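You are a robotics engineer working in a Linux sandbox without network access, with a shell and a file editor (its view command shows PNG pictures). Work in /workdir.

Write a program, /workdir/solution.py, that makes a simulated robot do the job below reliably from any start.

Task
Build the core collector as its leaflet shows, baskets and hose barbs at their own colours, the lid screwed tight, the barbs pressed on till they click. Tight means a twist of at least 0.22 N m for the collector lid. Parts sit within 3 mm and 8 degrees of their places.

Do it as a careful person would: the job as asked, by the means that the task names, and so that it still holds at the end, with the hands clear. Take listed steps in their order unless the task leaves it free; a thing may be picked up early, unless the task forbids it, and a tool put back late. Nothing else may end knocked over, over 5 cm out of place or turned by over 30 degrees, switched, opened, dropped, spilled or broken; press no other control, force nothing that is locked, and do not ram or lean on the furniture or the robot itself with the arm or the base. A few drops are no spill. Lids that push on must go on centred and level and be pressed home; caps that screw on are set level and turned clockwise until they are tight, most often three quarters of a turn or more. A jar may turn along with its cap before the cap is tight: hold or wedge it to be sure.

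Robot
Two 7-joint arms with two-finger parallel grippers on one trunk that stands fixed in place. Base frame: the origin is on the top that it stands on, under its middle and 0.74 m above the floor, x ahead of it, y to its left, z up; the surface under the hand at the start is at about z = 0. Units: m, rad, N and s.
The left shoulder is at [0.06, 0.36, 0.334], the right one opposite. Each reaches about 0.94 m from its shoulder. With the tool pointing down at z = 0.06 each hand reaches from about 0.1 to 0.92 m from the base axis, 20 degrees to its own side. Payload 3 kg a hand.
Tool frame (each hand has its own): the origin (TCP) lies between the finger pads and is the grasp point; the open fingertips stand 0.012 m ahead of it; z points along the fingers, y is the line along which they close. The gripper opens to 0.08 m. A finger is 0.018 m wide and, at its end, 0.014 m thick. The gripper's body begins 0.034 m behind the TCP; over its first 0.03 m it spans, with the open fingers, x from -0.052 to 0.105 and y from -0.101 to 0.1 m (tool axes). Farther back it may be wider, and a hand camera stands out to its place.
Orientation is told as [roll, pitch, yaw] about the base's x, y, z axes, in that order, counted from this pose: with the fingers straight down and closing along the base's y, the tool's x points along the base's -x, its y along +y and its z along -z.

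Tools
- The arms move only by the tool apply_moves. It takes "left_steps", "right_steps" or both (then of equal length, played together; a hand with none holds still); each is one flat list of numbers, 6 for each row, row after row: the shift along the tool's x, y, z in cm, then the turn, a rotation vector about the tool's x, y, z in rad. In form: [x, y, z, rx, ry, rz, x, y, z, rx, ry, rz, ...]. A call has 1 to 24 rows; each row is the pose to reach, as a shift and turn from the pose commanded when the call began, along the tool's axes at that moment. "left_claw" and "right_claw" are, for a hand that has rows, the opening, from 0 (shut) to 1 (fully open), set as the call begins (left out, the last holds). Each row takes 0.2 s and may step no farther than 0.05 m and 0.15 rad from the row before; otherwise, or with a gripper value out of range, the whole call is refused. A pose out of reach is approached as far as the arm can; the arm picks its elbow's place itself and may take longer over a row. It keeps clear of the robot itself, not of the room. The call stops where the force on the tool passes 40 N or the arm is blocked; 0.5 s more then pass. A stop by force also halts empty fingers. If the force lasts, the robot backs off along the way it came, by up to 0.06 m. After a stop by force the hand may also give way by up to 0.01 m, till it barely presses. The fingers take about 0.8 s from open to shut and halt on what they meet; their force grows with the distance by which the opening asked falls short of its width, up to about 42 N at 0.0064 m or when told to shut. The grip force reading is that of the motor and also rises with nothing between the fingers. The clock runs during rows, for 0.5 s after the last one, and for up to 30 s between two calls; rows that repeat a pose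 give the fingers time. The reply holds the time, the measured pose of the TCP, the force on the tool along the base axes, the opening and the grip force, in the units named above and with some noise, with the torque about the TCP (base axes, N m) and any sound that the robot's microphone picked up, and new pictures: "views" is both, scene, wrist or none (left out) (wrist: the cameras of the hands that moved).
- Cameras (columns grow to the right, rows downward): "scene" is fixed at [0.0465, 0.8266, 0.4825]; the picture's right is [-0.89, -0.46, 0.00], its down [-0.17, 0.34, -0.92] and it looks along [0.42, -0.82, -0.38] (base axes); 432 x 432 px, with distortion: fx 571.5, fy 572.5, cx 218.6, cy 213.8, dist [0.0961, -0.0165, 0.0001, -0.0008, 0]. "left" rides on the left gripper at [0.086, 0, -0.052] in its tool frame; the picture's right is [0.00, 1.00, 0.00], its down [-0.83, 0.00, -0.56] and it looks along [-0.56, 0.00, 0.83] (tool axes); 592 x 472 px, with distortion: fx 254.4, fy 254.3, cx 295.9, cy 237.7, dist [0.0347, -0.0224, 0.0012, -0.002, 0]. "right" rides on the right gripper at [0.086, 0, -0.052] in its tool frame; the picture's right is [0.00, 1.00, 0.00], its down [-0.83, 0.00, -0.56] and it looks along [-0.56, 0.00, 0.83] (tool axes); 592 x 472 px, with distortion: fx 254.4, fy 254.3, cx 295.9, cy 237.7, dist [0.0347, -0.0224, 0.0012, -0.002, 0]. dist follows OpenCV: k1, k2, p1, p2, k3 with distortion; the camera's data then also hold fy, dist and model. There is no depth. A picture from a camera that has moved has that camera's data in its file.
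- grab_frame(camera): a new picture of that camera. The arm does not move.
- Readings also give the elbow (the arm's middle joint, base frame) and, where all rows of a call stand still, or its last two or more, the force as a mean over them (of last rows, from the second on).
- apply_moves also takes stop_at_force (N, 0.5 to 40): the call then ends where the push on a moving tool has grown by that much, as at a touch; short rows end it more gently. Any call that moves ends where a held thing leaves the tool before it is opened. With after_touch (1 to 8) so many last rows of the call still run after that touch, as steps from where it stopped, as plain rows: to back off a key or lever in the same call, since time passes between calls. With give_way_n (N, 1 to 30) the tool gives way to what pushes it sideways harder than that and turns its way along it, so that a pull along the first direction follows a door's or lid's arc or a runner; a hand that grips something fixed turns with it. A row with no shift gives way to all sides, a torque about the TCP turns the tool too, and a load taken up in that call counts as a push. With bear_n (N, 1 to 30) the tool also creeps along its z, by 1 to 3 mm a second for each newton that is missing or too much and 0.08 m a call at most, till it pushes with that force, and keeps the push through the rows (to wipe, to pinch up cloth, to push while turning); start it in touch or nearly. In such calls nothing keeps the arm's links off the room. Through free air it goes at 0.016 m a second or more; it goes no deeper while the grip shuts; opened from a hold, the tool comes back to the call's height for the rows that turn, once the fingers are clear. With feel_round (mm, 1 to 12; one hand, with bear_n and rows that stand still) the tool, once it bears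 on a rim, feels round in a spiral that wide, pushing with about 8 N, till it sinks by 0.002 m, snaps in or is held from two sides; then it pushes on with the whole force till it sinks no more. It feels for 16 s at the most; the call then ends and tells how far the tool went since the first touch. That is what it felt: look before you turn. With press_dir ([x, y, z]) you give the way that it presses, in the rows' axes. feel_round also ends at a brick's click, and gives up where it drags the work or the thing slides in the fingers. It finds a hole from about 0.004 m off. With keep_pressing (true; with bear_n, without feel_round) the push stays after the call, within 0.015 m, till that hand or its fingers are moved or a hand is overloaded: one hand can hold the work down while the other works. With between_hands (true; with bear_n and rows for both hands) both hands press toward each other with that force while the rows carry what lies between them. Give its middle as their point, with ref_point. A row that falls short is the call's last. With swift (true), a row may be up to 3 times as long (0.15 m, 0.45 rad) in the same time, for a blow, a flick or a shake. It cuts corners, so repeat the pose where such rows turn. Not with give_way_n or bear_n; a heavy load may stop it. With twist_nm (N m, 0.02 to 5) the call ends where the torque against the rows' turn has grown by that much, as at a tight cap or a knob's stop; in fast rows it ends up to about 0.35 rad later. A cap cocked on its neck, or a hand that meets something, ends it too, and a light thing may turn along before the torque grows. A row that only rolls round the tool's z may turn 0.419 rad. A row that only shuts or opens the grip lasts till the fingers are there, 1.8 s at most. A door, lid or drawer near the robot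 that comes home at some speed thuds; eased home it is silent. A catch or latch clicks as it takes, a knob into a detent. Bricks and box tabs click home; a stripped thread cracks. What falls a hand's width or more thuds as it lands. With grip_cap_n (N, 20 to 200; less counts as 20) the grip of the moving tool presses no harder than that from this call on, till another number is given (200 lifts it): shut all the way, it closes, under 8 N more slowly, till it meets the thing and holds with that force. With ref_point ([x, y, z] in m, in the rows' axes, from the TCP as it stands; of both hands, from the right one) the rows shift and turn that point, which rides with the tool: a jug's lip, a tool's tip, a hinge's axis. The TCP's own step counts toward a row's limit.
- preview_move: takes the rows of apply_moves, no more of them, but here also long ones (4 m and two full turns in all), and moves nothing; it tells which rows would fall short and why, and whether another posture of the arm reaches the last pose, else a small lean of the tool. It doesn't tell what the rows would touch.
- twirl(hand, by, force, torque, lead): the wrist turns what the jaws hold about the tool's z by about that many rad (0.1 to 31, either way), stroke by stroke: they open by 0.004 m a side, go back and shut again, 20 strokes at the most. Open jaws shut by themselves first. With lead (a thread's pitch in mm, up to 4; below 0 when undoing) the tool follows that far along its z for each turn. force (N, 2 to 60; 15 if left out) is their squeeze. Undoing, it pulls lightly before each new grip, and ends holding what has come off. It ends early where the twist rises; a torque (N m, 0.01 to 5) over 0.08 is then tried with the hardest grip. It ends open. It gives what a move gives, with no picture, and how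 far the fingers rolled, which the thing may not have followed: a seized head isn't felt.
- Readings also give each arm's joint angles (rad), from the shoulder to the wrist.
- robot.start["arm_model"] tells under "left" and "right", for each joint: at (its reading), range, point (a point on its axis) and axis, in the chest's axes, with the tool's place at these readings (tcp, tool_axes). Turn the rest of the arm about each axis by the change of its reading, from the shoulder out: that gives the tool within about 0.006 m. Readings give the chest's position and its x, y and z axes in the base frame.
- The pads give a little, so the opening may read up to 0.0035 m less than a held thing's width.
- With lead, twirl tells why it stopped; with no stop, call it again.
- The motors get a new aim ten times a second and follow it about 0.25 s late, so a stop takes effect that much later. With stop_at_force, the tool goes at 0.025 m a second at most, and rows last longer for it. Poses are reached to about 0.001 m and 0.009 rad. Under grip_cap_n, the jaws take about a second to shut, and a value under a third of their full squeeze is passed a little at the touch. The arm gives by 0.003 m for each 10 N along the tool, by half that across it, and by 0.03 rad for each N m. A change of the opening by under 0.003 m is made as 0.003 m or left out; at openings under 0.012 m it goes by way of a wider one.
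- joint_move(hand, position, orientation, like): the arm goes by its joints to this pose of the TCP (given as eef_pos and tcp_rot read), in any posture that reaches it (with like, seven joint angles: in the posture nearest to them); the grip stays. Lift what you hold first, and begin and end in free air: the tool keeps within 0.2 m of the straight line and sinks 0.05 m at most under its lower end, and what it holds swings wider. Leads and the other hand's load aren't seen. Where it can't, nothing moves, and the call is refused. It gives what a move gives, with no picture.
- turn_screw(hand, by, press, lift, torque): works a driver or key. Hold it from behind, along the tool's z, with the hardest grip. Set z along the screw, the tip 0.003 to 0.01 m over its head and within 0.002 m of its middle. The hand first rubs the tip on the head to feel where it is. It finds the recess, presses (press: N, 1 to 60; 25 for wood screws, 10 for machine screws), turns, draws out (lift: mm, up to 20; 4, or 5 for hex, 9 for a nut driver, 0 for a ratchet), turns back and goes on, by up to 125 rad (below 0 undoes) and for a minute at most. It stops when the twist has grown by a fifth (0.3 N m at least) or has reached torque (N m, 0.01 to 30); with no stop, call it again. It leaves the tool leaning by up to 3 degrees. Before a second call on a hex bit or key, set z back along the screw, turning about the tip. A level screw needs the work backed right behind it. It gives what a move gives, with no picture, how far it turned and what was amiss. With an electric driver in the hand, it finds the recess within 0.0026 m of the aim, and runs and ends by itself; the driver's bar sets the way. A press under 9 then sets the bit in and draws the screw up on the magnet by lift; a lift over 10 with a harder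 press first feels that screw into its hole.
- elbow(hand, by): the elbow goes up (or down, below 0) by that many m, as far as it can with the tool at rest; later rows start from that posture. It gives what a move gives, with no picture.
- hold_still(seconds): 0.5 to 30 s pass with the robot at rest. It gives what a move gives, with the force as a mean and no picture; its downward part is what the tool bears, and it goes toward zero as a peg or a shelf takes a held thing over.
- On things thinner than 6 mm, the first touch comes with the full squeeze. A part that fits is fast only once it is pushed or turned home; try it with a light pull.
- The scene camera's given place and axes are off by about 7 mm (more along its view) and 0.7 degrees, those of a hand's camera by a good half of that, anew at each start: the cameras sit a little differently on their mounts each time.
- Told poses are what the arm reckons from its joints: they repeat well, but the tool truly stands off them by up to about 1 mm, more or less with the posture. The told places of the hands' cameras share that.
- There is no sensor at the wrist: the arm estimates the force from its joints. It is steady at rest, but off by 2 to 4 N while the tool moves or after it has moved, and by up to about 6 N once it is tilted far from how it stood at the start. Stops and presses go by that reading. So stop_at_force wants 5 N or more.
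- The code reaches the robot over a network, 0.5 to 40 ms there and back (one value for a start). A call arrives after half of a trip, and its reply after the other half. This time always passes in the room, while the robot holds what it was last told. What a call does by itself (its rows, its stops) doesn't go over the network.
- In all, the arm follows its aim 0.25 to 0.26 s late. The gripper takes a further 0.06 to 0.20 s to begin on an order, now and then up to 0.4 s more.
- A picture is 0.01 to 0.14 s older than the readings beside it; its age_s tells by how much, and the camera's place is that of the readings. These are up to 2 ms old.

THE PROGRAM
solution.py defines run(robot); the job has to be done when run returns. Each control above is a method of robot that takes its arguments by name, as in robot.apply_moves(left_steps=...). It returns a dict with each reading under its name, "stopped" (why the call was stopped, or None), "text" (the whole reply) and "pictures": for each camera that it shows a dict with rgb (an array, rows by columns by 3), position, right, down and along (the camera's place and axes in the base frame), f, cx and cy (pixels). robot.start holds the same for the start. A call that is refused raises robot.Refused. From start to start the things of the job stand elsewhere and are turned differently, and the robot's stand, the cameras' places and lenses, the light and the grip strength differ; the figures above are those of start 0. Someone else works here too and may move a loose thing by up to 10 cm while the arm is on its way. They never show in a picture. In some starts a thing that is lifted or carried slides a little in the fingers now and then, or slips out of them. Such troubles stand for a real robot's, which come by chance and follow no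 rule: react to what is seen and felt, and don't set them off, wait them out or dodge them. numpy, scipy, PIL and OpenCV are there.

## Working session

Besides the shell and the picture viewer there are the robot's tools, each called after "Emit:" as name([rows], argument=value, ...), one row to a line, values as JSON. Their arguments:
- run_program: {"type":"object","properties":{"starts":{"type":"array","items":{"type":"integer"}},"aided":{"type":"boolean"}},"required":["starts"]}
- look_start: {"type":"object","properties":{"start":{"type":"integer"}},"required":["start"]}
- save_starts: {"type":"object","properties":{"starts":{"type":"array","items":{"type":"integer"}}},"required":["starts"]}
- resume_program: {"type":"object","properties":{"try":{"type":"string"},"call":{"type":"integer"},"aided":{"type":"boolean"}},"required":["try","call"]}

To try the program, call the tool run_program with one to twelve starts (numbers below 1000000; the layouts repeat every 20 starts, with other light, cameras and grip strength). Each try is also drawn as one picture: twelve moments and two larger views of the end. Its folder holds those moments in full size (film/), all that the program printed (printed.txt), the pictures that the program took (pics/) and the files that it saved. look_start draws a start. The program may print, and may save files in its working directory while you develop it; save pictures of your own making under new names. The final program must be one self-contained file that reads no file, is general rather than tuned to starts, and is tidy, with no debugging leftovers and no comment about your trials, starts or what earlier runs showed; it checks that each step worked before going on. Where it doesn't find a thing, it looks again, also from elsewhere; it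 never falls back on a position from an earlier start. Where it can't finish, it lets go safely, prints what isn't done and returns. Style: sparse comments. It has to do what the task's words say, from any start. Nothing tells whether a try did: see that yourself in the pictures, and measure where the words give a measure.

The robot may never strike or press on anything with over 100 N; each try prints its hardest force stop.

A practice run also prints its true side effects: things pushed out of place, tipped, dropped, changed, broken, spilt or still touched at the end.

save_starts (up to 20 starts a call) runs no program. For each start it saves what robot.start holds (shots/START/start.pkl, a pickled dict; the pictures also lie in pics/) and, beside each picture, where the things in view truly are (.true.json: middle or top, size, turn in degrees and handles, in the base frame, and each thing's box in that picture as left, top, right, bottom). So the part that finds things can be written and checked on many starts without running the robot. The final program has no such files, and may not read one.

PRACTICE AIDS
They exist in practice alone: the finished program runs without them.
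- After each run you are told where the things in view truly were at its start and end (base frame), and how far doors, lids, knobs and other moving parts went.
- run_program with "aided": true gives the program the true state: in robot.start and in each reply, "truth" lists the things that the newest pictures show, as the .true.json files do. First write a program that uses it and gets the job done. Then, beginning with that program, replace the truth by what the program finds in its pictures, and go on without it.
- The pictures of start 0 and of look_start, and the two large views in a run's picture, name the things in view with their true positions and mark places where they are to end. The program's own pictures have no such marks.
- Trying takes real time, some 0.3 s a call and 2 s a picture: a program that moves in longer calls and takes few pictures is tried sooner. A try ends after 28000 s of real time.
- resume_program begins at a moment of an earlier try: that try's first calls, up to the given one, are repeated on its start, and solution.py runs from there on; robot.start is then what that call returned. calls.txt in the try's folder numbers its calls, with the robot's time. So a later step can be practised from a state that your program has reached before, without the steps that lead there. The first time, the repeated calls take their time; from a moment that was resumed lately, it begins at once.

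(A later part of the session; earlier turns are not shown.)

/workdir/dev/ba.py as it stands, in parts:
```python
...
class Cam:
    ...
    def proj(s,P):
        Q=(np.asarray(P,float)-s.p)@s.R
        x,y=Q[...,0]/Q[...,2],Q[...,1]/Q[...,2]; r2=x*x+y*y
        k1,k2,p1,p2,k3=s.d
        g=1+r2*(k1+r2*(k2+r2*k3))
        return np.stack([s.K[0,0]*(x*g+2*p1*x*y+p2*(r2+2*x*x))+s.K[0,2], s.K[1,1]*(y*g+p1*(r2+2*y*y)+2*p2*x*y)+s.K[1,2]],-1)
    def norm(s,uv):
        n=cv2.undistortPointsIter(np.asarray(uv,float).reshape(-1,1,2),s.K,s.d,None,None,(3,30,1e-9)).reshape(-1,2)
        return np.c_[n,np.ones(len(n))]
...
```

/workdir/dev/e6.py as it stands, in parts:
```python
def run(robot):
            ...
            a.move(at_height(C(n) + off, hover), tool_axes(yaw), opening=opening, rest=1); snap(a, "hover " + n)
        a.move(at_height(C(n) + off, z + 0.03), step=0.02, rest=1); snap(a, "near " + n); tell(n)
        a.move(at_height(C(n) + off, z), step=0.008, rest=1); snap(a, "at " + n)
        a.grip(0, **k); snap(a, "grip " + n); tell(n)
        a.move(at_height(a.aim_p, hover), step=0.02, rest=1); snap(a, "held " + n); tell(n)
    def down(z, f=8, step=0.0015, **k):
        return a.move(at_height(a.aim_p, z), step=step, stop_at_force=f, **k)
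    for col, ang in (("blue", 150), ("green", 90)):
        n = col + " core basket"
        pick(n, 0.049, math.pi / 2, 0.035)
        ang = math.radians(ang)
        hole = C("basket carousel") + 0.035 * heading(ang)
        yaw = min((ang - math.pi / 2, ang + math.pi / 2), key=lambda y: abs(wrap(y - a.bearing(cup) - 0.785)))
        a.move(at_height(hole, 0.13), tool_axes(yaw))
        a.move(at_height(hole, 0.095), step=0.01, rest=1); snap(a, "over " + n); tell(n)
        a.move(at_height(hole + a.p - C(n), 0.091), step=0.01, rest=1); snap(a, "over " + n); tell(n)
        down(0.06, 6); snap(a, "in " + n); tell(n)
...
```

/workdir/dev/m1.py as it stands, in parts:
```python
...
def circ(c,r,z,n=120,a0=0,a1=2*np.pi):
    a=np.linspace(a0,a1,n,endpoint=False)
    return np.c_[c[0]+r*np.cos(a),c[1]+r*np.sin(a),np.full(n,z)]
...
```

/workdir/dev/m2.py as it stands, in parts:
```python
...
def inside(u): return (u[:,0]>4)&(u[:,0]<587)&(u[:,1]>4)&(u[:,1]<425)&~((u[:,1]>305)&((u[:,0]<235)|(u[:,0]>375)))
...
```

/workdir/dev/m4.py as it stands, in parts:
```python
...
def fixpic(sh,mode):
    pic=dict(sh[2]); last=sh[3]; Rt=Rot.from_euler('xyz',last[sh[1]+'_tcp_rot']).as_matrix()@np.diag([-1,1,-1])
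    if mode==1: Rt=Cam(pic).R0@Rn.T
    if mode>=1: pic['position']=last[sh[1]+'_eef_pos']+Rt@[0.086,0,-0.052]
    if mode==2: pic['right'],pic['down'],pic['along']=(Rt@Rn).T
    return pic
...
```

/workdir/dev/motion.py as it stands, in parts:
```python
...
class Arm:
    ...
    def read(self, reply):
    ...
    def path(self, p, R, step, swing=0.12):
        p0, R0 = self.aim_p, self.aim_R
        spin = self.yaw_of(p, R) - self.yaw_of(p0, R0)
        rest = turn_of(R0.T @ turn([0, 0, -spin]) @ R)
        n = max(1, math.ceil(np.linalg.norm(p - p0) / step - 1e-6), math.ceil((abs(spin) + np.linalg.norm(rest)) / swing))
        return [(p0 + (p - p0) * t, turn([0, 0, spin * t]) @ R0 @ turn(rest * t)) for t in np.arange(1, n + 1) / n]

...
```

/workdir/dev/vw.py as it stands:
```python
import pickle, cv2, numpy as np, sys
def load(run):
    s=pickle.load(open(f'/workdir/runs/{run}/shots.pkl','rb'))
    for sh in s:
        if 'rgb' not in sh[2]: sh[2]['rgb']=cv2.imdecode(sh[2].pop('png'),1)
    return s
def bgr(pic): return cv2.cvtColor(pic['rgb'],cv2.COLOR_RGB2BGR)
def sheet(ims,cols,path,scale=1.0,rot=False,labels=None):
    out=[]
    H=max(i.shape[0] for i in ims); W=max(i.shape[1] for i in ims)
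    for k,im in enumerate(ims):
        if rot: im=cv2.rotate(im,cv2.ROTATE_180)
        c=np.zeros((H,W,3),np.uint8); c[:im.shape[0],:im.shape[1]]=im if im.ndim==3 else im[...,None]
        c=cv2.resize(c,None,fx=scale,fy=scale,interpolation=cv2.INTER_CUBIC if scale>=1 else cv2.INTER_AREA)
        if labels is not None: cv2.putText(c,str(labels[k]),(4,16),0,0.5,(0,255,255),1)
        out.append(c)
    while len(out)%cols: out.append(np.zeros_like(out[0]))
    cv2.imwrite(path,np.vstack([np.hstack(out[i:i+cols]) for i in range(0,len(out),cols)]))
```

```bash
cd /workdir/dev && cat > t2.py <<'EOF'
from m4 import *
import glob,os
rows={}
runs=[os.path.basename(os.path.dirname(f)) for f in sorted(glob.glob('/workdir/runs/005*/shots.pkl'))]
def patch(cam,P):
    u=cam.proj(P); ok=inside(u)
    if ok.mean()<0.9: return None
    u=np.round(u[ok]).astype(int); return cam.pic['rgb'][u[:,1],u[:,0]].astype(float)
for r in runs:
    s=load(r)
    for sh in s[:2]:
        cam=Cam(fixpic(sh,2)); T=s[-1][4]; b=np.array(T['core collector board']['centre'])
        g=np.array([[b[0]+x,b[1]+y,0.008] for x in np.linspace(-.15,.15,30) for y in np.linspace(-.27,.27,50)])
        u=cam.proj(g); u=np.round(u[inside(u)]).astype(int); board=np.median(cam.pic['rgb'][u[:,1],u[:,0]],0)
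        fing=np.median(cam.pic['rgb'][400:420,150:175].reshape(-1,3),0)
        print(r,sh[1],board,(board/board[1]).round(3),fing,(fing/fing[1]).round(3),(board/fing).round(2))
        gain=np.array([80,95,100])/board
        for n,t in T.items():
            if 'core basket' in n or 'barb' in n:
                c=np.array(t['centre']); px=patch(cam,c+np.random.uniform(-.003,.003,(30,3)))
            elif 'ring' in n: px=patch(cam,circ(t['centre'],.062,.014,40))
            else: continue
            if px is None: continue
            m=np.median(px,0)
            for k,v in (('raw',m),('wb',m*gain)):
                h=cv2.cvtColor((v/255).astype(np.float32)[None,None],cv2.COLOR_RGB2HSV)[0,0]
                if h[0]>330: h[0]-=360
                rows.setdefault((n,k),[]).append(h)
for k in sorted(rows):
    a=np.array(rows[k]); print(k,len(a),'h',np.percentile(a[:,0],[0,10,50,90,100]).round(),'s',np.percentile(a[:,1],[0,10,50,100]).round(2),'v',np.percentile(a[:,2],[0,50,100]).round(2))
EOF
python3 t2.py
```

```text
005_start0 right [79. 93. 94.] [0.85 1.   1.01] [104. 113. 109.] [0.92 1.   0.96] [0.76 0.82 0.86]
005_start0 left [63. 74. 76.] [0.85 1.   1.03] [133. 135. 125.] [0.98 1.   0.93] [0.47 0.55 0.61]
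005_start10 left [101. 115. 114.] [0.88 1.   0.99] [154.  153.5 138. ] [1.  1.  0.9] [0.66 0.75 0.83]
005_start10 right [86. 95. 93.] [0.91 1.   0.98] [108. 110. 103.] [0.98 1.   0.94] [0.8  0.86 0.9 ]
005_start11 right [101. 117. 128.] [0.86 1.   1.09] [112. 120. 128.] [0.93 1.   1.07] [0.9  0.98 1.  ]
005_start11 left [ 95. 105. 113.] [0.91 1.   1.08] [105. 106. 110.] [0.99 1.   1.04] [0.9  0.99 1.03]
005_start13 left [78. 81. 82.] [0.96 1.   1.01] [114. 109. 103.] [1.05 1.   0.94] [0.68 0.74 0.8 ]
005_start13 right [ 83.  95. 103.] [0.87 1.   1.08] [ 97.5 103.  107. ] [0.95 1.   1.04] [0.85 0.92 0.96]
005_start15 left [85. 97. 97.] [0.88 1.   1.  ] [140. 142. 135.] [0.99 1.   0.95] [0.61 0.68 0.72]
005_start15 right [ 97. 111. 104.] [0.87 1.   0.94] [116. 121. 109.] [0.96 1.   0.9 ] [0.84 0.92 0.95]
005_start17 right [ 91. 101. 107.] [0.9  1.   1.06] [116. 120. 120.] [0.97 1.   1.  ] [0.78 0.84 0.89]
005_start17 left [115. 126. 131.] [0.91 1.   1.04] [234. 222. 209.] [1.05 1.   0.94] [0.49 0.57 0.63]
005_start18 right [ 99. 112. 110.] [0.88 1.   0.98] [100. 105. 100.] [0.95 1.   0.95] [0.99 1.07 1.1 ]
005_start18 left [107. 122. 120.] [0.88 1.   0.98] [158. 155. 141.] [1.02 1.   0.91] [0.68 0.79 0.85]
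005_start2 right [102. 115. 124.] [0.89 1.   1.08] [119. 125. 130.] [0.95 1.   1.04] [0.86 0.92 0.95]
005_start2 left [ 99. 118. 131.] [0.84 1.   1.11] [195.  199.5 200. ] [0.98 1.   1.  ] [0.51 0.59 0.66]
005_start3 left [83. 96. 98.] [0.86 1.   1.02] [159.5 158.  148. ] [1.01 1.   0.94] [0.52 0.61 0.66]
005_start3 right [ 90. 100. 102.] [0.9  1.   1.02] [105. 109. 107.] [0.96 1.   0.98] [0.86 0.92 0.95]
005_start4 right [ 99. 110. 107.] [0.9  1.   0.97] [120. 123. 117.] [0.98 1.   0.95] [0.82 0.89 0.91]
005_start4 left [ 89. 100. 101.] [0.89 1.   1.01] [165. 162. 150.] [1.02 1.   0.93] [0.54 0.62 0.67]
005_start8 left [110. 126. 133.] [0.87 1.   1.06] [173. 180. 175.] [0.96 1.   0.97] [0.64 0.7  0.76]
005_start8 right [ 88. 102. 111.] [0.86 1.   1.09] [113. 121. 126.] [0.93 1.   1.04] [0.78 0.84 0.88]
('blue core basket', 'raw') 22 h [210. 212. 215. 218. 220.] s [0.08 0.5  0.57 0.7 ] v [0.27 0.4  0.68]
('blue core basket', 'wb') 22 h [193. 213. 215. 216. 217.] s [0.12 0.53 0.6  0.72] v [0.29 0.37 0.6 ]
('green core basket', 'raw') 22 h [131. 132. 139. 145. 149.] s [0.17 0.36 0.52 0.63] v [0.27 0.35 0.62]
('green core basket', 'wb') 22 h [138. 139. 142. 144. 152.] s [0.23 0.41 0.54 0.65] v [0.24 0.32 0.47]
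('orange core basket', 'raw') 20 h [15. 20. 25. 26. 27.] s [0.51 0.58 0.76 0.86] v [0.4  0.53 0.81]
('orange core basket', 'wb') 20 h [13. 21. 26. 27. 27.] s [0.44 0.55 0.74 0.83] v [0.39 0.48 0.65]
('probe hose barb', 'raw') 22 h [131. 133. 138. 144. 171.] s [0.16 0.39 0.55 0.66] v [0.28 0.43 0.6 ]
('probe hose barb', 'wb') 22 h [138. 140. 141. 144. 177.] s [0.23 0.41 0.57 0.67] v [0.3  0.39 0.53]
('purple core basket', 'raw') 22 h [252. 256. 262. 272. 277.] s [0.09 0.26 0.38 0.44] v [0.27 0.37 0.66]
('purple core basket', 'wb') 22 h [217. 251. 257. 260. 261.] s [0.12 0.29 0.4  0.44] v [0.29 0.36 0.55]
('red core basket', 'raw') 22 h [ -3.  -0.   2.   5. 314.] s [0.05 0.52 0.67 0.8 ] v [0.32 0.46 0.77]
('red core basket', 'wb') 22 h [ -1.   1.   1.   3. 210.] s [0.04 0.52 0.63 0.77] v [0.32 0.38 0.57]
('seal ring', 'raw') 13 h [  2.   4.   9.  12. 202.] s [0.09 0.34 0.56 0.64] v [0.38 0.54 0.65]
('seal ring', 'wb') 13 h [-11.   5.   8.  11. 196.] s [0.17 0.28 0.51 0.61] v [0.3  0.48 0.55]
('vacuum hose barb', 'raw') 22 h [212. 213. 216. 218. 222.] s [0.29 0.43 0.61 0.69] v [0.35 0.46 0.7 ]
('vacuum hose barb', 'wb') 22 h [208. 214. 216. 217. 217.] s [0.35 0.49 0.62 0.71] v [0.33 0.44 0.56]
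('yellow core basket', 'raw') 21 h [43. 44. 46. 47. 58.] s [0.18 0.58 0.72 0.85] v [0.3  0.54 0.89]
('yellow core basket', 'wb') 21 h [46. 47. 48. 50. 79.] s [0.19 0.56 0.71 0.83] v [0.34 0.44 0.62]
```

```bash
cd /workdir/dev && cat > s1.py <<'EOF'
"""Builds the core collector: sieve, carousel, six baskets, seal ring, lid and two hose barbs."""
import copy
import itertools
import math
from collections import namedtuple

import cv2
import numpy as np
from scipy.ndimage import map_coordinates
from scipy.spatial.transform import Rotation

UP = np.array([0.0, 0.0, 1.0])
LEVEL = np.eye(3)
DOWNWARD = np.diag([-1.0, 1.0, -1.0])
CAMERA_AT = np.array([0.086, 0.0, -0.052])
CAMERA_AXES = np.array([[0.0, -0.8269, -0.5624], [1.0, 0.0, 0.0], [0.0, -0.5624, 0.8269]])
BOARD_TOP = 0.008
BOARD_RGB = np.array([88.0, 100.0, 103.0])

# Middle hue, half width (degrees) and least saturation.
HUES = {"red": (0, 16, 0.35), "orange": (25, 10, 0.42), "yellow": (49, 12, 0.40),
        "green": (141, 24, 0.33), "blue": (218, 14, 0.40), "purple": (262, 24, 0.23)}
# Carousel holes in the leaflet's order, in degrees from the flat of its hub.
HOLES = {"yellow": 30, "orange": -30, "red": -90, "purple": -150, "blue": 150, "green": 90}
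HOLE_CIRCLE = 0.035
PORTS = {"green": 0.046, "blue": -0.046}


class Trouble(Exception):
    """A step went wrong in a way that a fresh look may put right."""


def turn(v):
    return cv2.Rodrigues(np.asarray(v, float))[0]


def turn_of(R):
    return Rotation.from_matrix(R).as_rotvec()


def spin(angle):
    return turn([0.0, 0.0, angle])


def unit(v):
    v = np.asarray(v, float)
    return v / np.maximum(np.linalg.norm(v, axis=-1, keepdims=True), 1e-12)


def wrap(angle):
    return (angle + math.pi) % math.tau - math.pi


def heading(angle):
    return np.stack([np.cos(angle), np.sin(angle), np.zeros_like(angle, float)], -1)


def at_height(p, z):
    return np.array([p[0], p[1], z])


def apart(a, b):
    return math.hypot(a[0] - b[0], a[1] - b[1])


def angles(count):
    return np.arange(count) * math.tau / count


def tool_axes(yaw, pitch=0.0):
    """Fingers down at pitch 0; a positive pitch lifts the camera."""
    return spin(yaw) @ turn([0.0, pitch, 0.0]) @ DOWNWARD


def lying(yaw):
    return spin(yaw) @ turn([0.0, math.pi / 2, 0.0])


def righted(R):
    """The upright pose nearest to R."""
    axis = np.cross(R[:, 2], UP)
    return turn(unit(axis) * math.atan2(np.linalg.norm(axis), R[2, 2])) @ R


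# A tube along the part's z. Its edges to look for: "side" outline, "top" outer circle, "bore" inner circle.
Tube = namedtuple("Tube", "radius foot top bore at colour edges", defaults=(0.0, (0.0, 0.0), "grey", ()))


def hole_at(colour):
    return HOLE_CIRCLE * heading(math.radians(HOLES[colour]))


def shape_of(kind, colour):
    if kind == "cup":
        return [Tube(0.068, 0.0, 0.010), Tube(0.066, 0.0256, 0.0296, 0.054, colour="white", edges=("side",)),
                Tube(0.058, 0.010, 0.0456, 0.054, edges=("side", "bore")), Tube(0.005, 0.010, 0.060)]
    if kind == "sieve":
        return [Tube(0.0525, 0.0, 0.004, edges=("side",)), Tube(0.011, 0.004, 0.022, 0.006, edges=("bore",))]
    if kind == "carousel":
        return [Tube(0.0525, 0.0, 0.004), Tube(0.011, 0.004, 0.023)] + [
            Tube(0.0128, 0.004, 0.005, 0.0097, hole_at(c)[:2], c, ("side",)) for c in HOLES]
    if kind == "basket":
        return [Tube(0.0085, 0.0, 0.046, colour=colour, edges=("side",))]
    if kind == "ring":
        return [Tube(0.0655, 0.0, 0.008, 0.0595, colour="red", edges=("side", "hollow"))]
    if kind == "lid":
        return ([Tube(0.0645, 0.0, 0.035, colour="clear"), Tube(0.0165, 0.035, 0.054, colour="white", edges=("side",))]
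                + [Tube(0.011, 0.035, 0.036, 0.0, (0.0, y), c, ("side",)) for c, y in PORTS.items()]
                + [Tube(0.004, 0.036, 0.046, 0.0, (0.0, y)) for y in PORTS.values()])
    return [Tube(0.0083, 0.0, 0.018, colour=colour, edges=("side",)),
            Tube(0.0042, 0.018, 0.033, colour=colour, edges=("side",))]


class Body:
    """A rigid thing made of parallel tubes; p is the middle of its foot, R its axes."""

    def __init__(self, name, p=(0.0, 0.0, 0.0), R=LEVEL, tubes=None):
        self.name = name
        self.colour, self.kind = name.split()[0], name.split()[-1]
        self.p, self.R = np.array(p, float), np.array(R, float)
        self.tubes = tubes or shape_of(self.kind, self.colour)
        self.height = max(t.top for t in self.tubes)
        self.radius = self.tubes[0].radius

    def at(self, p, R=None):
        other = copy.copy(self)
        other.p, other.R = np.array(p, float), self.R if R is None else R
        return other

    def world(self, points):
        return self.p + np.asarray(points) @ self.R.T

    def local(self, points):
        return (points - self.p) @ self.R

    @property
    def middle(self):
        return self.p + self.R[:, 2] * self.height / 2

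    @property
    def tilt(self):
        return math.acos(np.clip(self.R[2, 2], -1, 1))

    @property
    def yaw(self):
        R = righted(self.R)
        return math.atan2(R[1, 0], R[0, 0])

    def distance(self, points):
        q, nearest = self.local(points), np.inf
        for t in self.tubes:
            rho = np.hypot(q[..., 0] - t.at[0], q[..., 1] - t.at[1])
            across = np.maximum(rho - t.radius, t.bore - rho) if t.bore else rho - t.radius
            along = np.maximum(t.foot - q[..., 2], q[..., 2] - t.top)
            gap = np.hypot(np.maximum(across, 0), np.maximum(along, 0)) + np.minimum(np.maximum(across, along), 0)
            nearest = np.minimum(nearest, gap)
        return nearest

    def crossing(self, tube, eye, points, grow):
        """Where the rays from eye first meet the tube, as a share of the way to each point."""
        o = self.local(eye) - [tube.at[0], tube.at[1], 0.0]
        d = (points - eye) @ self.R + 1e-12
        a, b = d[:, 0] ** 2 + d[:, 1] ** 2, d[:, :2] @ o[:2]

        def chord(radius):
            square = b * b - a * (o[0] ** 2 + o[1] ** 2 - radius ** 2)
            half = np.sqrt(np.maximum(square, 0))
            return (-b - half) / a, (-b + half) / a

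        ends = (np.array([[tube.foot - grow], [tube.top + grow]]) - o[2]) / d[:, 2]
        enter, leave = chord(tube.radius + grow)
        enter, leave = np.maximum(enter, ends.min(0)), np.minimum(leave, ends.max(0))
        if tube.bore:
            begin, end = chord(tube.bore - grow)
            enter = np.where((begin < enter) & (enter < end), end, enter)
        return np.where((enter < leave) & (enter > 0), enter, np.inf)

    def skin(self):
        rings = [np.r_[t.at, z] + t.radius * heading(angles(8 + int(t.radius / 0.003)))
                 for t in self.tubes for z in np.linspace(t.foot, t.top, 2 + int((t.top - t.foot) / 0.015))]
        return np.vstack(rings)
EOF
cat > s2.py <<'EOF'


def circle(tube, radius, z, count=48):
    return np.r_[tube.at, z] + radius * heading(angles(count))


def finger_boxes(width):
    """Corners of the pads and of the slanting parts behind them, in the tool frame."""
    sections = ((0.012, 0.0, 0.014), (-0.010, 0.0, 0.015)), ((-0.008, 0.004, 0.016), (-0.045, 0.019, 0.036))
    return [np.array([[x, side * (width / 2 + y), z] for z, *span in box for y in span for x in (-0.0095, 0.0095)])
            for box in sections for side in (-1, 1)]


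class View:
    """A picture of a hand's camera, placed by the tool's pose and the calibrated mount."""

    def __init__(self, picture, tool_p, tool_R, width, mount, gain):
        self.rgb = cv2.GaussianBlur(picture["rgb"].astype(np.float32), (0, 0), 0.6)
        self.focal = np.array([picture["f"], picture.get("fy", picture["f"])])
        self.centre = np.array([picture["cx"], picture["cy"]])
        self.dist = np.array(picture.get("dist", np.zeros(5)), float)
        self.tool_p, self.tool_R = tool_p, tool_R
        self.seat(mount)
        self.balance(gain)
        self.open = np.ones(self.rgb.shape[:2], np.uint8)
        for box in finger_boxes(width):
            cv2.fillConvexPoly(self.open, cv2.convexHull(self.project(tool_p + box @ tool_R.T).astype(np.int32)), 0)
        self.open[int(self.project(tool_p + tool_R @ [0.025, 0.0, -0.030])[1]):] = 0
        self.open = cv2.erode(self.open, np.ones((7, 7)), borderValue=0)

    def seat(self, mount):
        self.mount = mount
        self.p = self.tool_p + self.tool_R @ (CAMERA_AT + mount[:3])
        self.R = self.tool_R @ CAMERA_AXES @ turn(mount[3:])

    def balance(self, gain):
        self.hue, self.saturation, self.value = cv2.split(cv2.cvtColor(self.rgb * np.float32(gain), cv2.COLOR_RGB2HSV))
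        self.layers = {}

    def project(self, points):
        q = (points - self.p) @ self.R
        x, y = np.moveaxis(q[..., :2] / np.maximum(q[..., 2:], 1e-3), -1, 0)
        r2 = np.minimum(x * x + y * y, 2.6)
        k1, k2, p1, p2, k3 = self.dist
        g = 1 + r2 * (k1 + r2 * (k2 + r2 * k3))
        x0, y0 = np.clip(x, -2, 2), np.clip(y, -2, 2)
        bent = [x * g + 2 * p1 * x0 * y0 + p2 * (r2 + 2 * x0 * x0), y * g + p1 * (r2 + 2 * y0 * y0) + 2 * p2 * x0 * y0]
        return np.stack(bent, -1) * self.focal + self.centre

    def rays(self, pixels):
        flat = cv2.undistortPoints(((np.asarray(pixels, float) - self.centre) / self.focal).reshape(-1, 1, 2),
                                   np.eye(3), self.dist).reshape(-1, 2)
        return unit(np.c_[flat, np.ones(len(flat))] @ self.R.T)

    def on_plane(self, pixels, z):
        rays = self.rays(pixels)
        return self.p + rays * ((z - self.p[2]) / np.minimum(rays[:, 2:], -1e-3))

    def sample(self, image, pixels, order=1):
        return map_coordinates(image, [pixels[..., 1], pixels[..., 0]], order=order, output=np.float32)

    def shows(self, points):
        return self.sample(self.open, self.project(points), 0) > 0

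    def strength(self, colour):
        if colour not in HUES:
            return self.value * (1 - self.saturation) if colour == "white" else self.value
        if colour not in self.layers:
            middle, half, _ = HUES[colour]
            window = np.clip((half - abs((self.hue - middle + 180) % 360 - 180)) / 6 + 0.5, 0, 1)
            self.layers[colour] = window * self.saturation * self.value
        return self.layers[colour]

    def mask(self, colour):
        return (self.strength(colour) > np.maximum(HUES[colour][2] * self.value, 12)) & (self.open > 0)


def outline(view, body, tube, edge):
    """Points along one edge of a tube (body frame), with their outward normals in the picture."""
    radius = tube.bore if edge in ("bore", "hollow") else tube.radius
    points = circle(tube, radius, tube.top)
    if edge == "side":
        points = np.vstack([points, circle(tube, radius, tube.foot)])
    elif edge == "hollow":
        far = (points - body.local(view.p))[:, :2] * (points - points.mean(0))[:, :2]
        points[far.sum(1) > 0, 2] = tube.foot
    q = (body.world(points) - view.p) @ view.R
    if q[:, 2].min() < 0.015:
        return np.zeros((0, 3)), np.zeros((0, 2))
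    if edge == "side":
        points = points[cv2.convexHull(np.float32(q[:, :2] / q[:, 2:]), returnPoints=False)[:, 0]]
    points = np.vstack([points, points[:1]])
    pixels = view.project(body.world(points))
    way = np.r_[0, np.cumsum(np.linalg.norm(np.diff(pixels, axis=0), axis=1))]
    stations = np.linspace(0, way[-1], int(np.clip(way[-1] / 2.5, 16, 160)), endpoint=False)
    points = np.stack([np.interp(stations, way, points[:, i]) for i in range(3)], 1)
    pixels = view.project(body.world(points))
    tangents = unit(np.roll(pixels, -1, 0) - np.roll(pixels, 1, 0))
    normals = np.c_[tangents[:, 1], -tangents[:, 0]]
    outward = np.sign(np.sum(normals * (pixels - pixels.mean(0))))
    return points, normals * (outward if edge in ("side", "top") else -outward)


def in_sight(view, body, tube, edge, points, others):
    """Which edge points lie in the picture, unhidden and not against more of the same colour."""
    spots = body.world(points)
    seen = view.shows(spots)
    short = 1 - 0.003 / np.linalg.norm(spots - view.p, axis=1)
    for t in body.tubes:
        if t is tube and edge == "bore":
            continue
        if t is not tube and t.colour != "clear":
            alike = edge == "side" and (t.colour == tube.colour or body.kind == "cup") and bool(t.edges)
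            seen &= body.crossing(t, view.p, spots, 0.0003) >= (np.inf if alike else short)
    for other in others:
        for t in other.tubes:
            if t.colour != "clear":
                alike = t.colour == tube.colour and t.colour in HUES
                seen &= other.crossing(t, view.p, spots, 0.001) >= (np.inf if alike else short)
    return seen


Match = namedtuple("Match", "view points pixels normals found count")


def match_edges(view, body, others, reach):
    """Looks across each expected edge for the strongest step of the right colour."""
    matches = []
    offsets = np.arange(-reach - 1, reach + 1.01, 0.5)
    for tube in body.tubes:
        for edge in tube.edges:
            points, normals = outline(view, body, tube, edge)
            count = len(points)
            seen = in_sight(view, body, tube, edge, points, others)
            points, normals = points[seen], normals[seen]
            pixels = view.project(body.world(points))
            profile = view.sample(view.strength(tube.colour), pixels[:, None] + offsets[:, None] * normals[:, None])
            drop = profile[:, :-2] - profile[:, 2:]
            if tube.colour == "grey":
                drop = abs(drop)
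            inner = drop[:, 1:-1]
            peaks = np.where((inner >= drop[:, :-2]) & (inner >= drop[:, 2:]), inner, 0)
            k = np.argmax(peaks * np.exp(-0.5 * (offsets[2:-2] / reach) ** 2), 1)
            before, best, after = (drop[np.arange(len(k)), k + i] for i in range(3))
            shift = offsets[k + 2] + np.clip(0.25 * (before - after) / np.minimum(before - 2 * best + after, -1e-6), -0.5, 0.5)
            found = peaks[np.arange(len(k)), k] > (4.0 if tube.colour in HUES else 3.0)
            matches.append(Match(view, points, pixels + shift[:, None] * normals, normals, found, count))
    return matches


Fit = namedtuple("Fit", "body support seen")


def fit(body, views, spread, others=(), axes=LEVEL, pivot=None, reaches=(8, 5, 3, 2, 2), mount_spread=(0,) * 6):
    """Lays the body's edges on those in the views.

    spread is how far it may be off, as three shifts along and three turns about axes.
    Gives the body as fitted, the share of its visible edge that was met, and the share that is visible.
    """
    sigma = np.r_[spread, mount_spread]
    free = np.flatnonzero(sigma)
    pivot = body.middle if pivot is None else pivot
    mount = views[0].mount
    others = [b for b in others if b.name != body.name]

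    def posed(x):
        change = np.zeros(12)
        change[free] = x * sigma[free]
        for view in views if any(mount_spread) else ():
            view.seat(mount + change[6:])
        rotation = turn(axes @ change[3:6])
        return body.at(pivot + axes @ change[:3] + rotation @ (body.p - pivot), rotation @ body.R)

    def misses(x):
        trial = posed(x)
        return np.concatenate([np.sum((m.view.project(trial.world(m.points)) - m.pixels) * m.normals, 1) for m in matches])

    x = np.zeros(len(free))
    for reach in reaches:
        trial = posed(x)
        matches = [m for view in views for m in match_edges(view, trial, others, reach)]
        found = np.concatenate([m.found for m in matches])
        if found.sum() < 8:
            return Fit(body, 0.0, len(found) / max(1, sum(m.count for m in matches)))
        worth = min(1.0, 30 * len(views) / found.sum()) / 0.35 ** 2
        slope = np.stack([misses(x + 1e-3 * e) - misses(x) for e in np.eye(len(x))] or [found * 0.0], 1)[:, :len(x)] / 1e-3
        for scale in (reach / 2, reach / 3, reach / 4, reach / 5):
            miss = misses(x)
            weight = worth * found / (1 + (miss / scale) ** 2) * min(1.0, (0.7 / scale) ** 2)
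            x = x - np.linalg.solve((slope.T * weight) @ slope + np.eye(len(x)), (slope.T * weight) @ miss + x)
    support = np.mean(found & (abs(misses(x)) < 1.0))
    return Fit(posed(x), support, len(found) / sum(m.count for m in matches))
EOF
cat > tl.py <<'EOF'
import sys,os,glob,time
sys.path.insert(0,'/workdir/dev')
from vw import *
np.set_printoptions(precision=2,suppress=True,linewidth=200)
exec(''.join(open(f'/workdir/dev/{f}').read() for f in ('s1.py','s2.py','s3.py') if os.path.exists(f'/workdir/dev/{f}')))
NAMES={'collector cup':'cup','sieve disc':'sieve','basket carousel':'carousel','seal ring':'ring','collector lid':'lid','vacuum hose barb':'blue barb','probe hose barb':'green barb',**{c+' core basket':c+' basket' for c in HOLES}}
def truth(T):
    out={}
    for n,t in T.items():
        if n in NAMES:
            b=Body(NAMES[n]); R=spin(math.radians(t['yaw']+90))
            b=b.at(np.array(t['centre'])-[0,0,b.height/2],R); b.true=t; out[b.name]=b
    return out
def view(sh,mount=np.zeros(6),gain=np.ones(3)):
    r=sh[3]; s=sh[1]
    return View(sh[2],np.array(r[s+'_eef_pos']),Rotation.from_euler('xyz',r[s+'_tcp_rot']).as_matrix()@DOWNWARD,r[s+'_width'],mount,gain)
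def draw(v,bodies,others=(),k=3,box=None,reach=2,pad=14):
    ms=[m for b in bodies for m in match_edges(v,b,[o for o in others if o.name!=b.name],reach)]
    own=[(b,m) for b in bodies for m in match_edges(v,b,[o for o in others if o.name!=b.name],reach)]
    im=cv2.cvtColor(np.clip(v.rgb,0,255).astype(np.uint8),cv2.COLOR_RGB2BGR)
    c,_=cv2.findContours(v.open,cv2.RETR_LIST,cv2.CHAIN_APPROX_NONE); cv2.drawContours(im,c,-1,(255,255,0),1)
    if box is None:
        u=np.vstack([v.project(b.world(b.skin())) for b in bodies]); box=np.clip(np.r_[u.min(0)-pad,u.max(0)+pad],0,[580,460,592,472]).astype(int)
    x0,y0,x1,y1=box
    if k>20: k=k/max(x1-x0,y1-y0)
    im=cv2.resize(im[y0:y1,x0:x1],None,fx=k,fy=k,interpolation=cv2.INTER_CUBIC)
    for b,m in own:
        u=v.project(b.world(m.points)); ok=m.found&(abs(np.sum((u-m.pixels)*m.normals,1))<1)
        for q,o in zip((u-[x0,y0]+.5)*k-.5,ok): cv2.circle(im,(int(round(q[0])),int(round(q[1]))),1,(255,255,255) if o else (255,0,255),-1)
    return cv2.rotate(im,cv2.ROTATE_180)
MS=(.004,.004,.004,.008,.008,.008)
def calib(shs,cup):
    V=[view(s) for s in shs]
    f=fit(cup,V,(.005,.005,0,0,0,0),reaches=(14,10,7,5,3,2,2),mount_spread=MS)
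    return V[0].mount,f,V
def gain_of(sh):
    v=view(sh); g=np.array([[x,y,0.008] for x in np.linspace(.22,.45,30) for y in np.linspace(-.18,.18,50)])
    g=g[v.shows(g)]; u=v.project(g).astype(int)
    return BOARD_RGB/np.median(v.rgb[u[:,1],u[:,0]],0)
EOF
cat > t3.py <<'EOF'
from tl import *
ims=[]
for r in sorted(glob.glob('/workdir/runs/005*/shots.pkl')):
    r=r.split('/')[-2]; s=load(r); T=truth(s[-1][4]); t=time.time()
    m,f,V=calib(s[2:6],T['cup'].at(T['cup'].p+[.003,-.003,0]))
    print(r,(m*1e3),(f.body.p-T['cup'].p)*1e3,round(f.support,2),round(f.seen,2),round(time.time()-t,1))
    if r[-1] in '38' and len(ims)<8: ims+=[draw(v,[f.body],k=450) for v in V]
sheet(ims,4,'/workdir/v/a.png')
EOF
python3 t3.py
```

```text
005_start0 [-0.47 -2.6   0.94 -1.24 -3.26  1.35] [0.23 0.16 0.  ] 1.0 0.66 0.2
005_start10 [ 2.42 -0.8  -1.41 12.31 -9.96 -3.07] [ 3.87 -2.02  0.  ] 0.38 0.66 0.2
005_start11 [ 1.76 -2.63  4.26  1.32  3.28  2.57] [0.51 0.35 0.  ] 1.0 0.66 0.2
005_start13 [-0.32  1.25  4.11 -7.37 -1.32 -4.69] [ 0.01 -0.16  0.  ] 1.0 0.66 0.2
005_start15 [ 3.24 -1.02 -4.44 -2.32  5.61  6.85] [ 0.12 -0.09  0.  ] 1.0 0.65 0.2
005_start17 [  0.12  -1.61   1.58 -12.02  -1.6    4.85] [-0.29  0.28  0.  ] 0.99 0.66 0.2
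005_start18 [-0.02  0.45  6.79 -0.89  1.21  2.13] [-0.25 -0.2   0.  ] 0.99 0.66 0.2
005_start2 [ 1.16  3.84 -0.66 -5.42 -1.66  3.11] [0.12 0.06 0.  ] 0.99 0.66 0.2
005_start3 [ 1.83 -0.51  2.85  1.36  4.55 -3.64] [-0.43  0.27  0.  ] 1.0 0.66 0.2
005_start4 [-1.24 -0.46  3.38  3.29 -4.51  2.19] [ 0.1  -0.49  0.  ] 1.0 0.66 0.2
005_start8 [ 0.28  0.2   5.56 -1.72 -5.2   4.57] [-1.03  0.21  0.  ] 1.0 0.66 0.2
```

View /workdir/v/a.png

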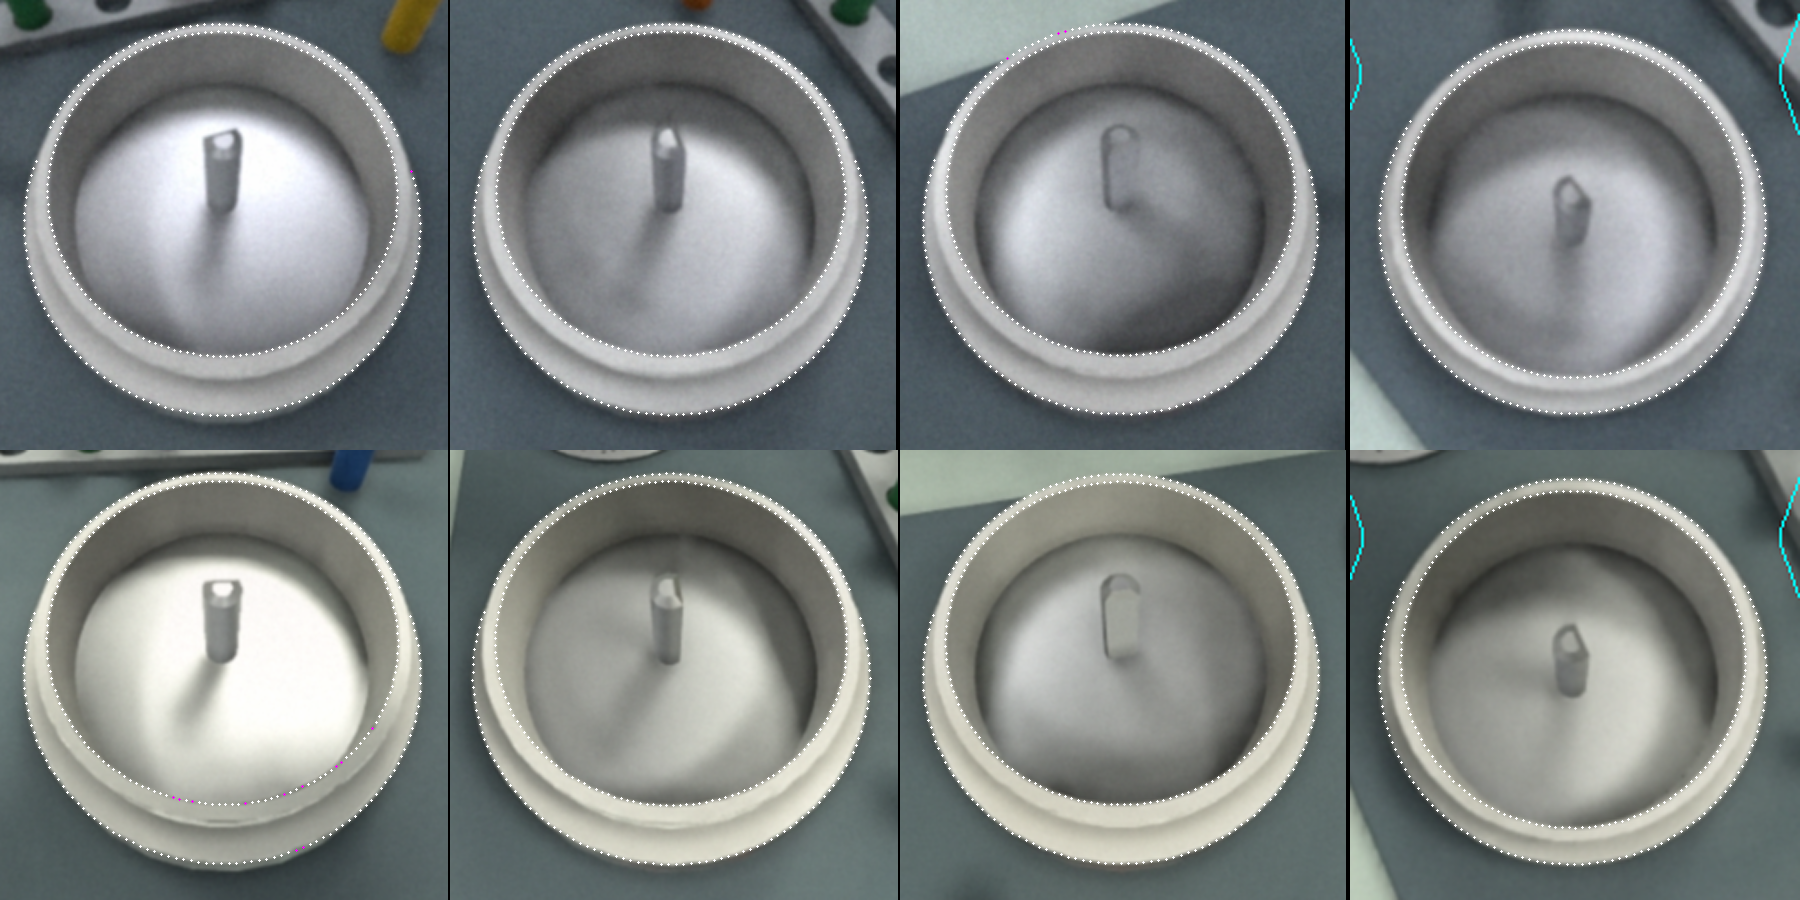

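```bash
cd /workdir/dev && cat > t3.py <<'EOF'
from tl import *
s=load('005_start10'); T=truth(s[-1][4]); print(T['cup'].p)
V=[view(x) for x in s[2:6]]
ims=[draw(v,[T['cup']],k=450,pad=30) for v in V]
m,f,V=calib(s[2:6],T['cup']); print(m*1e3,f.support,f.body.p*1e3)
ims+=[draw(v,[f.body],k=450,pad=30) for v in V]
sheet(ims,4,'/workdir/v/a.png')
EOF
python3 t3.py
```

```text
[ 0.27 -0.05  0.01]
[  0.02   0.38   6.72 -11.14  -3.1  -21.89] 0.3236220472440945 [273.76 -50.97   8.  ]
```

View /workdir/v/a.png

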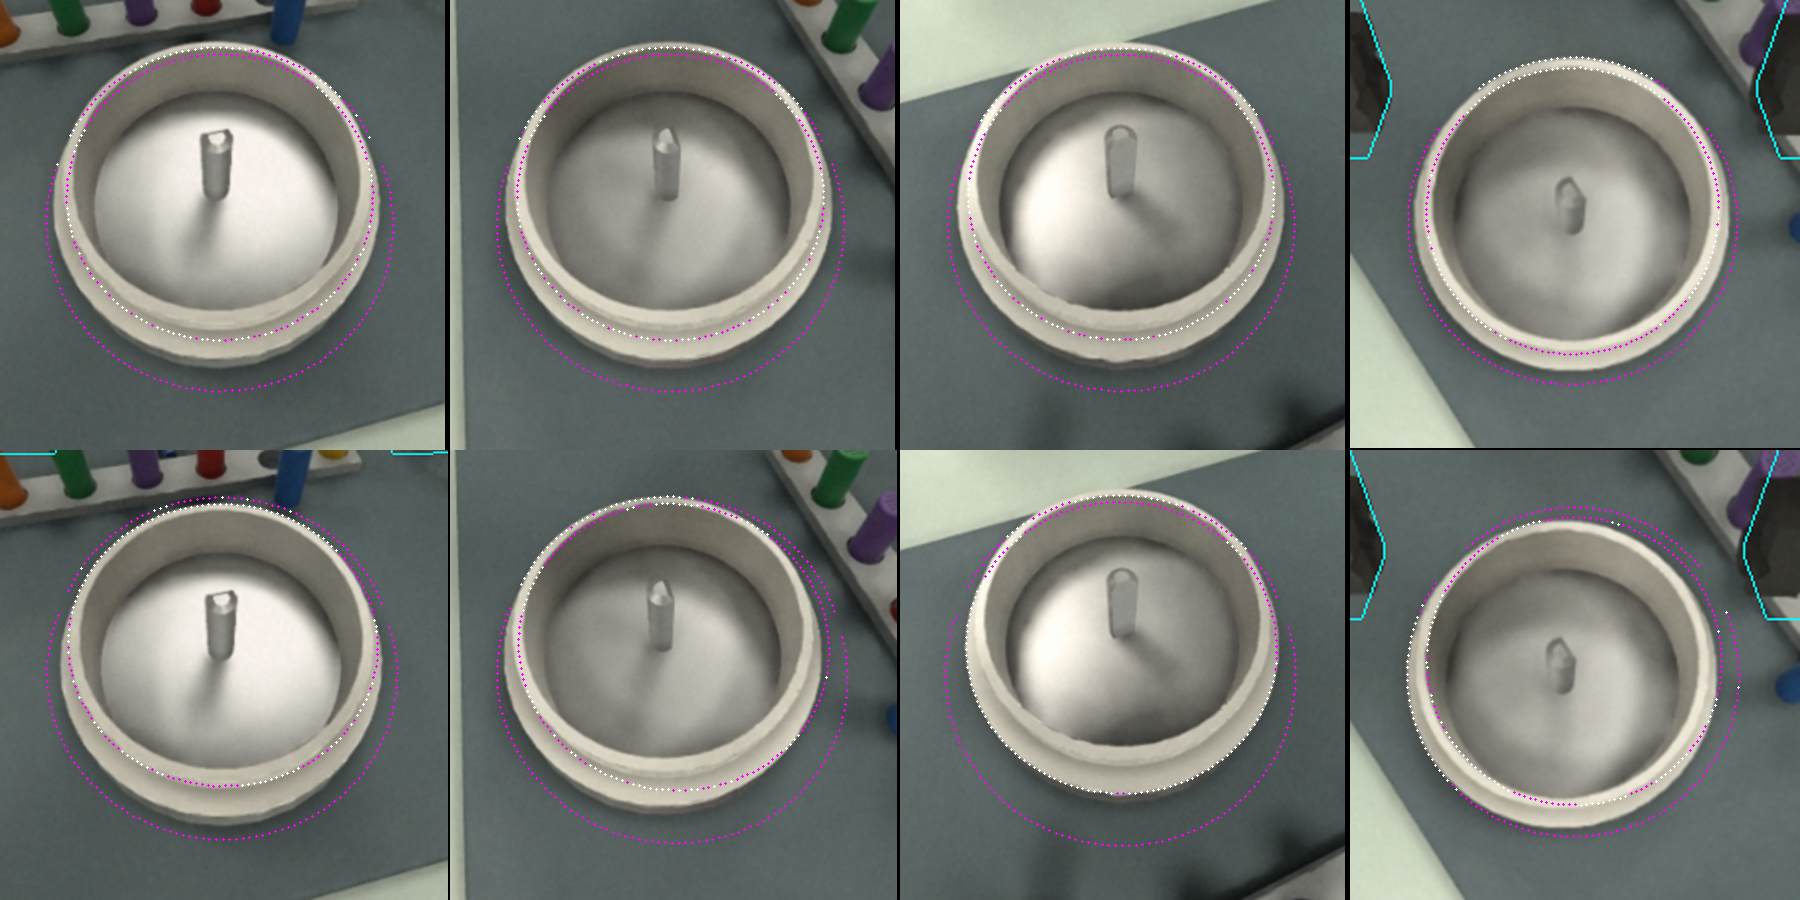

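```bash
cd /workdir/dev && python3 - <<'EOF'
s=open('tl.py').read()
a=s.index('def calib'); b=s.index('def gain_of')
s=s[:a]+'''def calib(shs,cup):
    V=[view(s) for s in shs]; best=None
    for g in sorted(itertools.product((0,-.007,.007),repeat=3),key=np.linalg.norm):
        for v in V: v.seat(np.r_[g,0,0,0])
        f=fit(cup,V,(.006,.006,0,0,0,0),reaches=(14,10,7,5,3,2,2),mount_spread=MS)
        if best is None or f.support>best[1].support: best=(V[0].mount,f)
        if f.support>.85: break
    return best[0],best[1],V
def setup3():
    s=load('005_start3'); m,f,V=calib(s[2:6],truth(s[-1][4])['cup'])
    return m,gain_of([x for x in s[:2] if x[1]=='right'][0])
'''+s[b:]
s=s.replace("MS=(.004,.004,.004","MS=(.005,.005,.005")
open('tl.py','w').write(s)
EOF
cat > t3.py <<'EOF'
from tl import *
s=load('005_start10'); T=truth(s[-1][4]); t=time.time()
m,f,V=calib(s[2:6],T['cup']); print(m*1e3,f.support,f.body.p*1e3,time.time()-t)
m,g=setup3(); ims=[]
for r,i,n in (('006',4,'sieve'),('006',7,'sieve'),('006',13,'carousel'),('006',16,'carousel'),('006',22,'yellow basket'),('006',26,'yellow basket'),('007',23,'ring'),('007',29,'ring'),('008',9,'lid'),('008',15,'lid'),('011',3,'green barb'),('011',8,'green barb')):
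    sh=load(r+'_start3')[i]; T=truth(sh[4]); v=view(sh,m,g)
    f=fit(T[n],[v],(.002,.002,.001,.01,.01,.03),T.values())
    print(n,(f.body.p-T[n].p)*1e3,np.degrees(turn_of(f.body.R@T[n].R.T)),round(f.support,2),round(f.seen,2))
    ims.append(draw(v,[f.body],T.values(),k=450))
sheet(ims,4,'/workdir/v/a.png')
EOF
python3 t3.py
```

```text
[ 7.99 -0.72 -5.81  1.99  1.04 -5.26] 0.9968279143536876 [270.24 -49.66   8.  ] 0.497081995010376
sieve [-0.55  1.2  -0.88] [-0.47 -0.04  0.09] 0.88 0.96
sieve [-0.22  1.2  -1.23] [-0.59  0.31 -0.  ] 0.65 0.85
carousel [-1.33 -2.11  2.76] [0.17 0.03 0.11] 1.0 0.92
carousel [-1.77 -2.06  2.49] [-0.07  0.14  0.13] 0.94 0.64
yellow basket [-0.07  1.44 -0.51] [ 1.22 -0.02  0.17] 1.0 1.0
yellow basket [-1.02  2.32 -1.98] [0.87 0.06 0.04] 0.96 0.45
ring [-0.43  0.8  -0.89] [-0.26 -0.36 -0.04] 0.99 1.0
ring [-0.6   0.26  0.4 ] [-0.25  0.09  0.31] 0.77 0.5
lid [-0.16 -0.87  0.51] [-0.49 -0.23  0.3 ] 0.66 0.9
lid [-0.45  0.39 -0.72] [ 0.3   0.28 -0.1 ] 0.76 0.56
green barb [-2.12  0.5   0.53] [ 0.22 -0.78  0.05] 0.91 0.72
green barb [-1.31  0.98 -0.97] [-0.74  0.92 -0.08] 0.57 0.41
```

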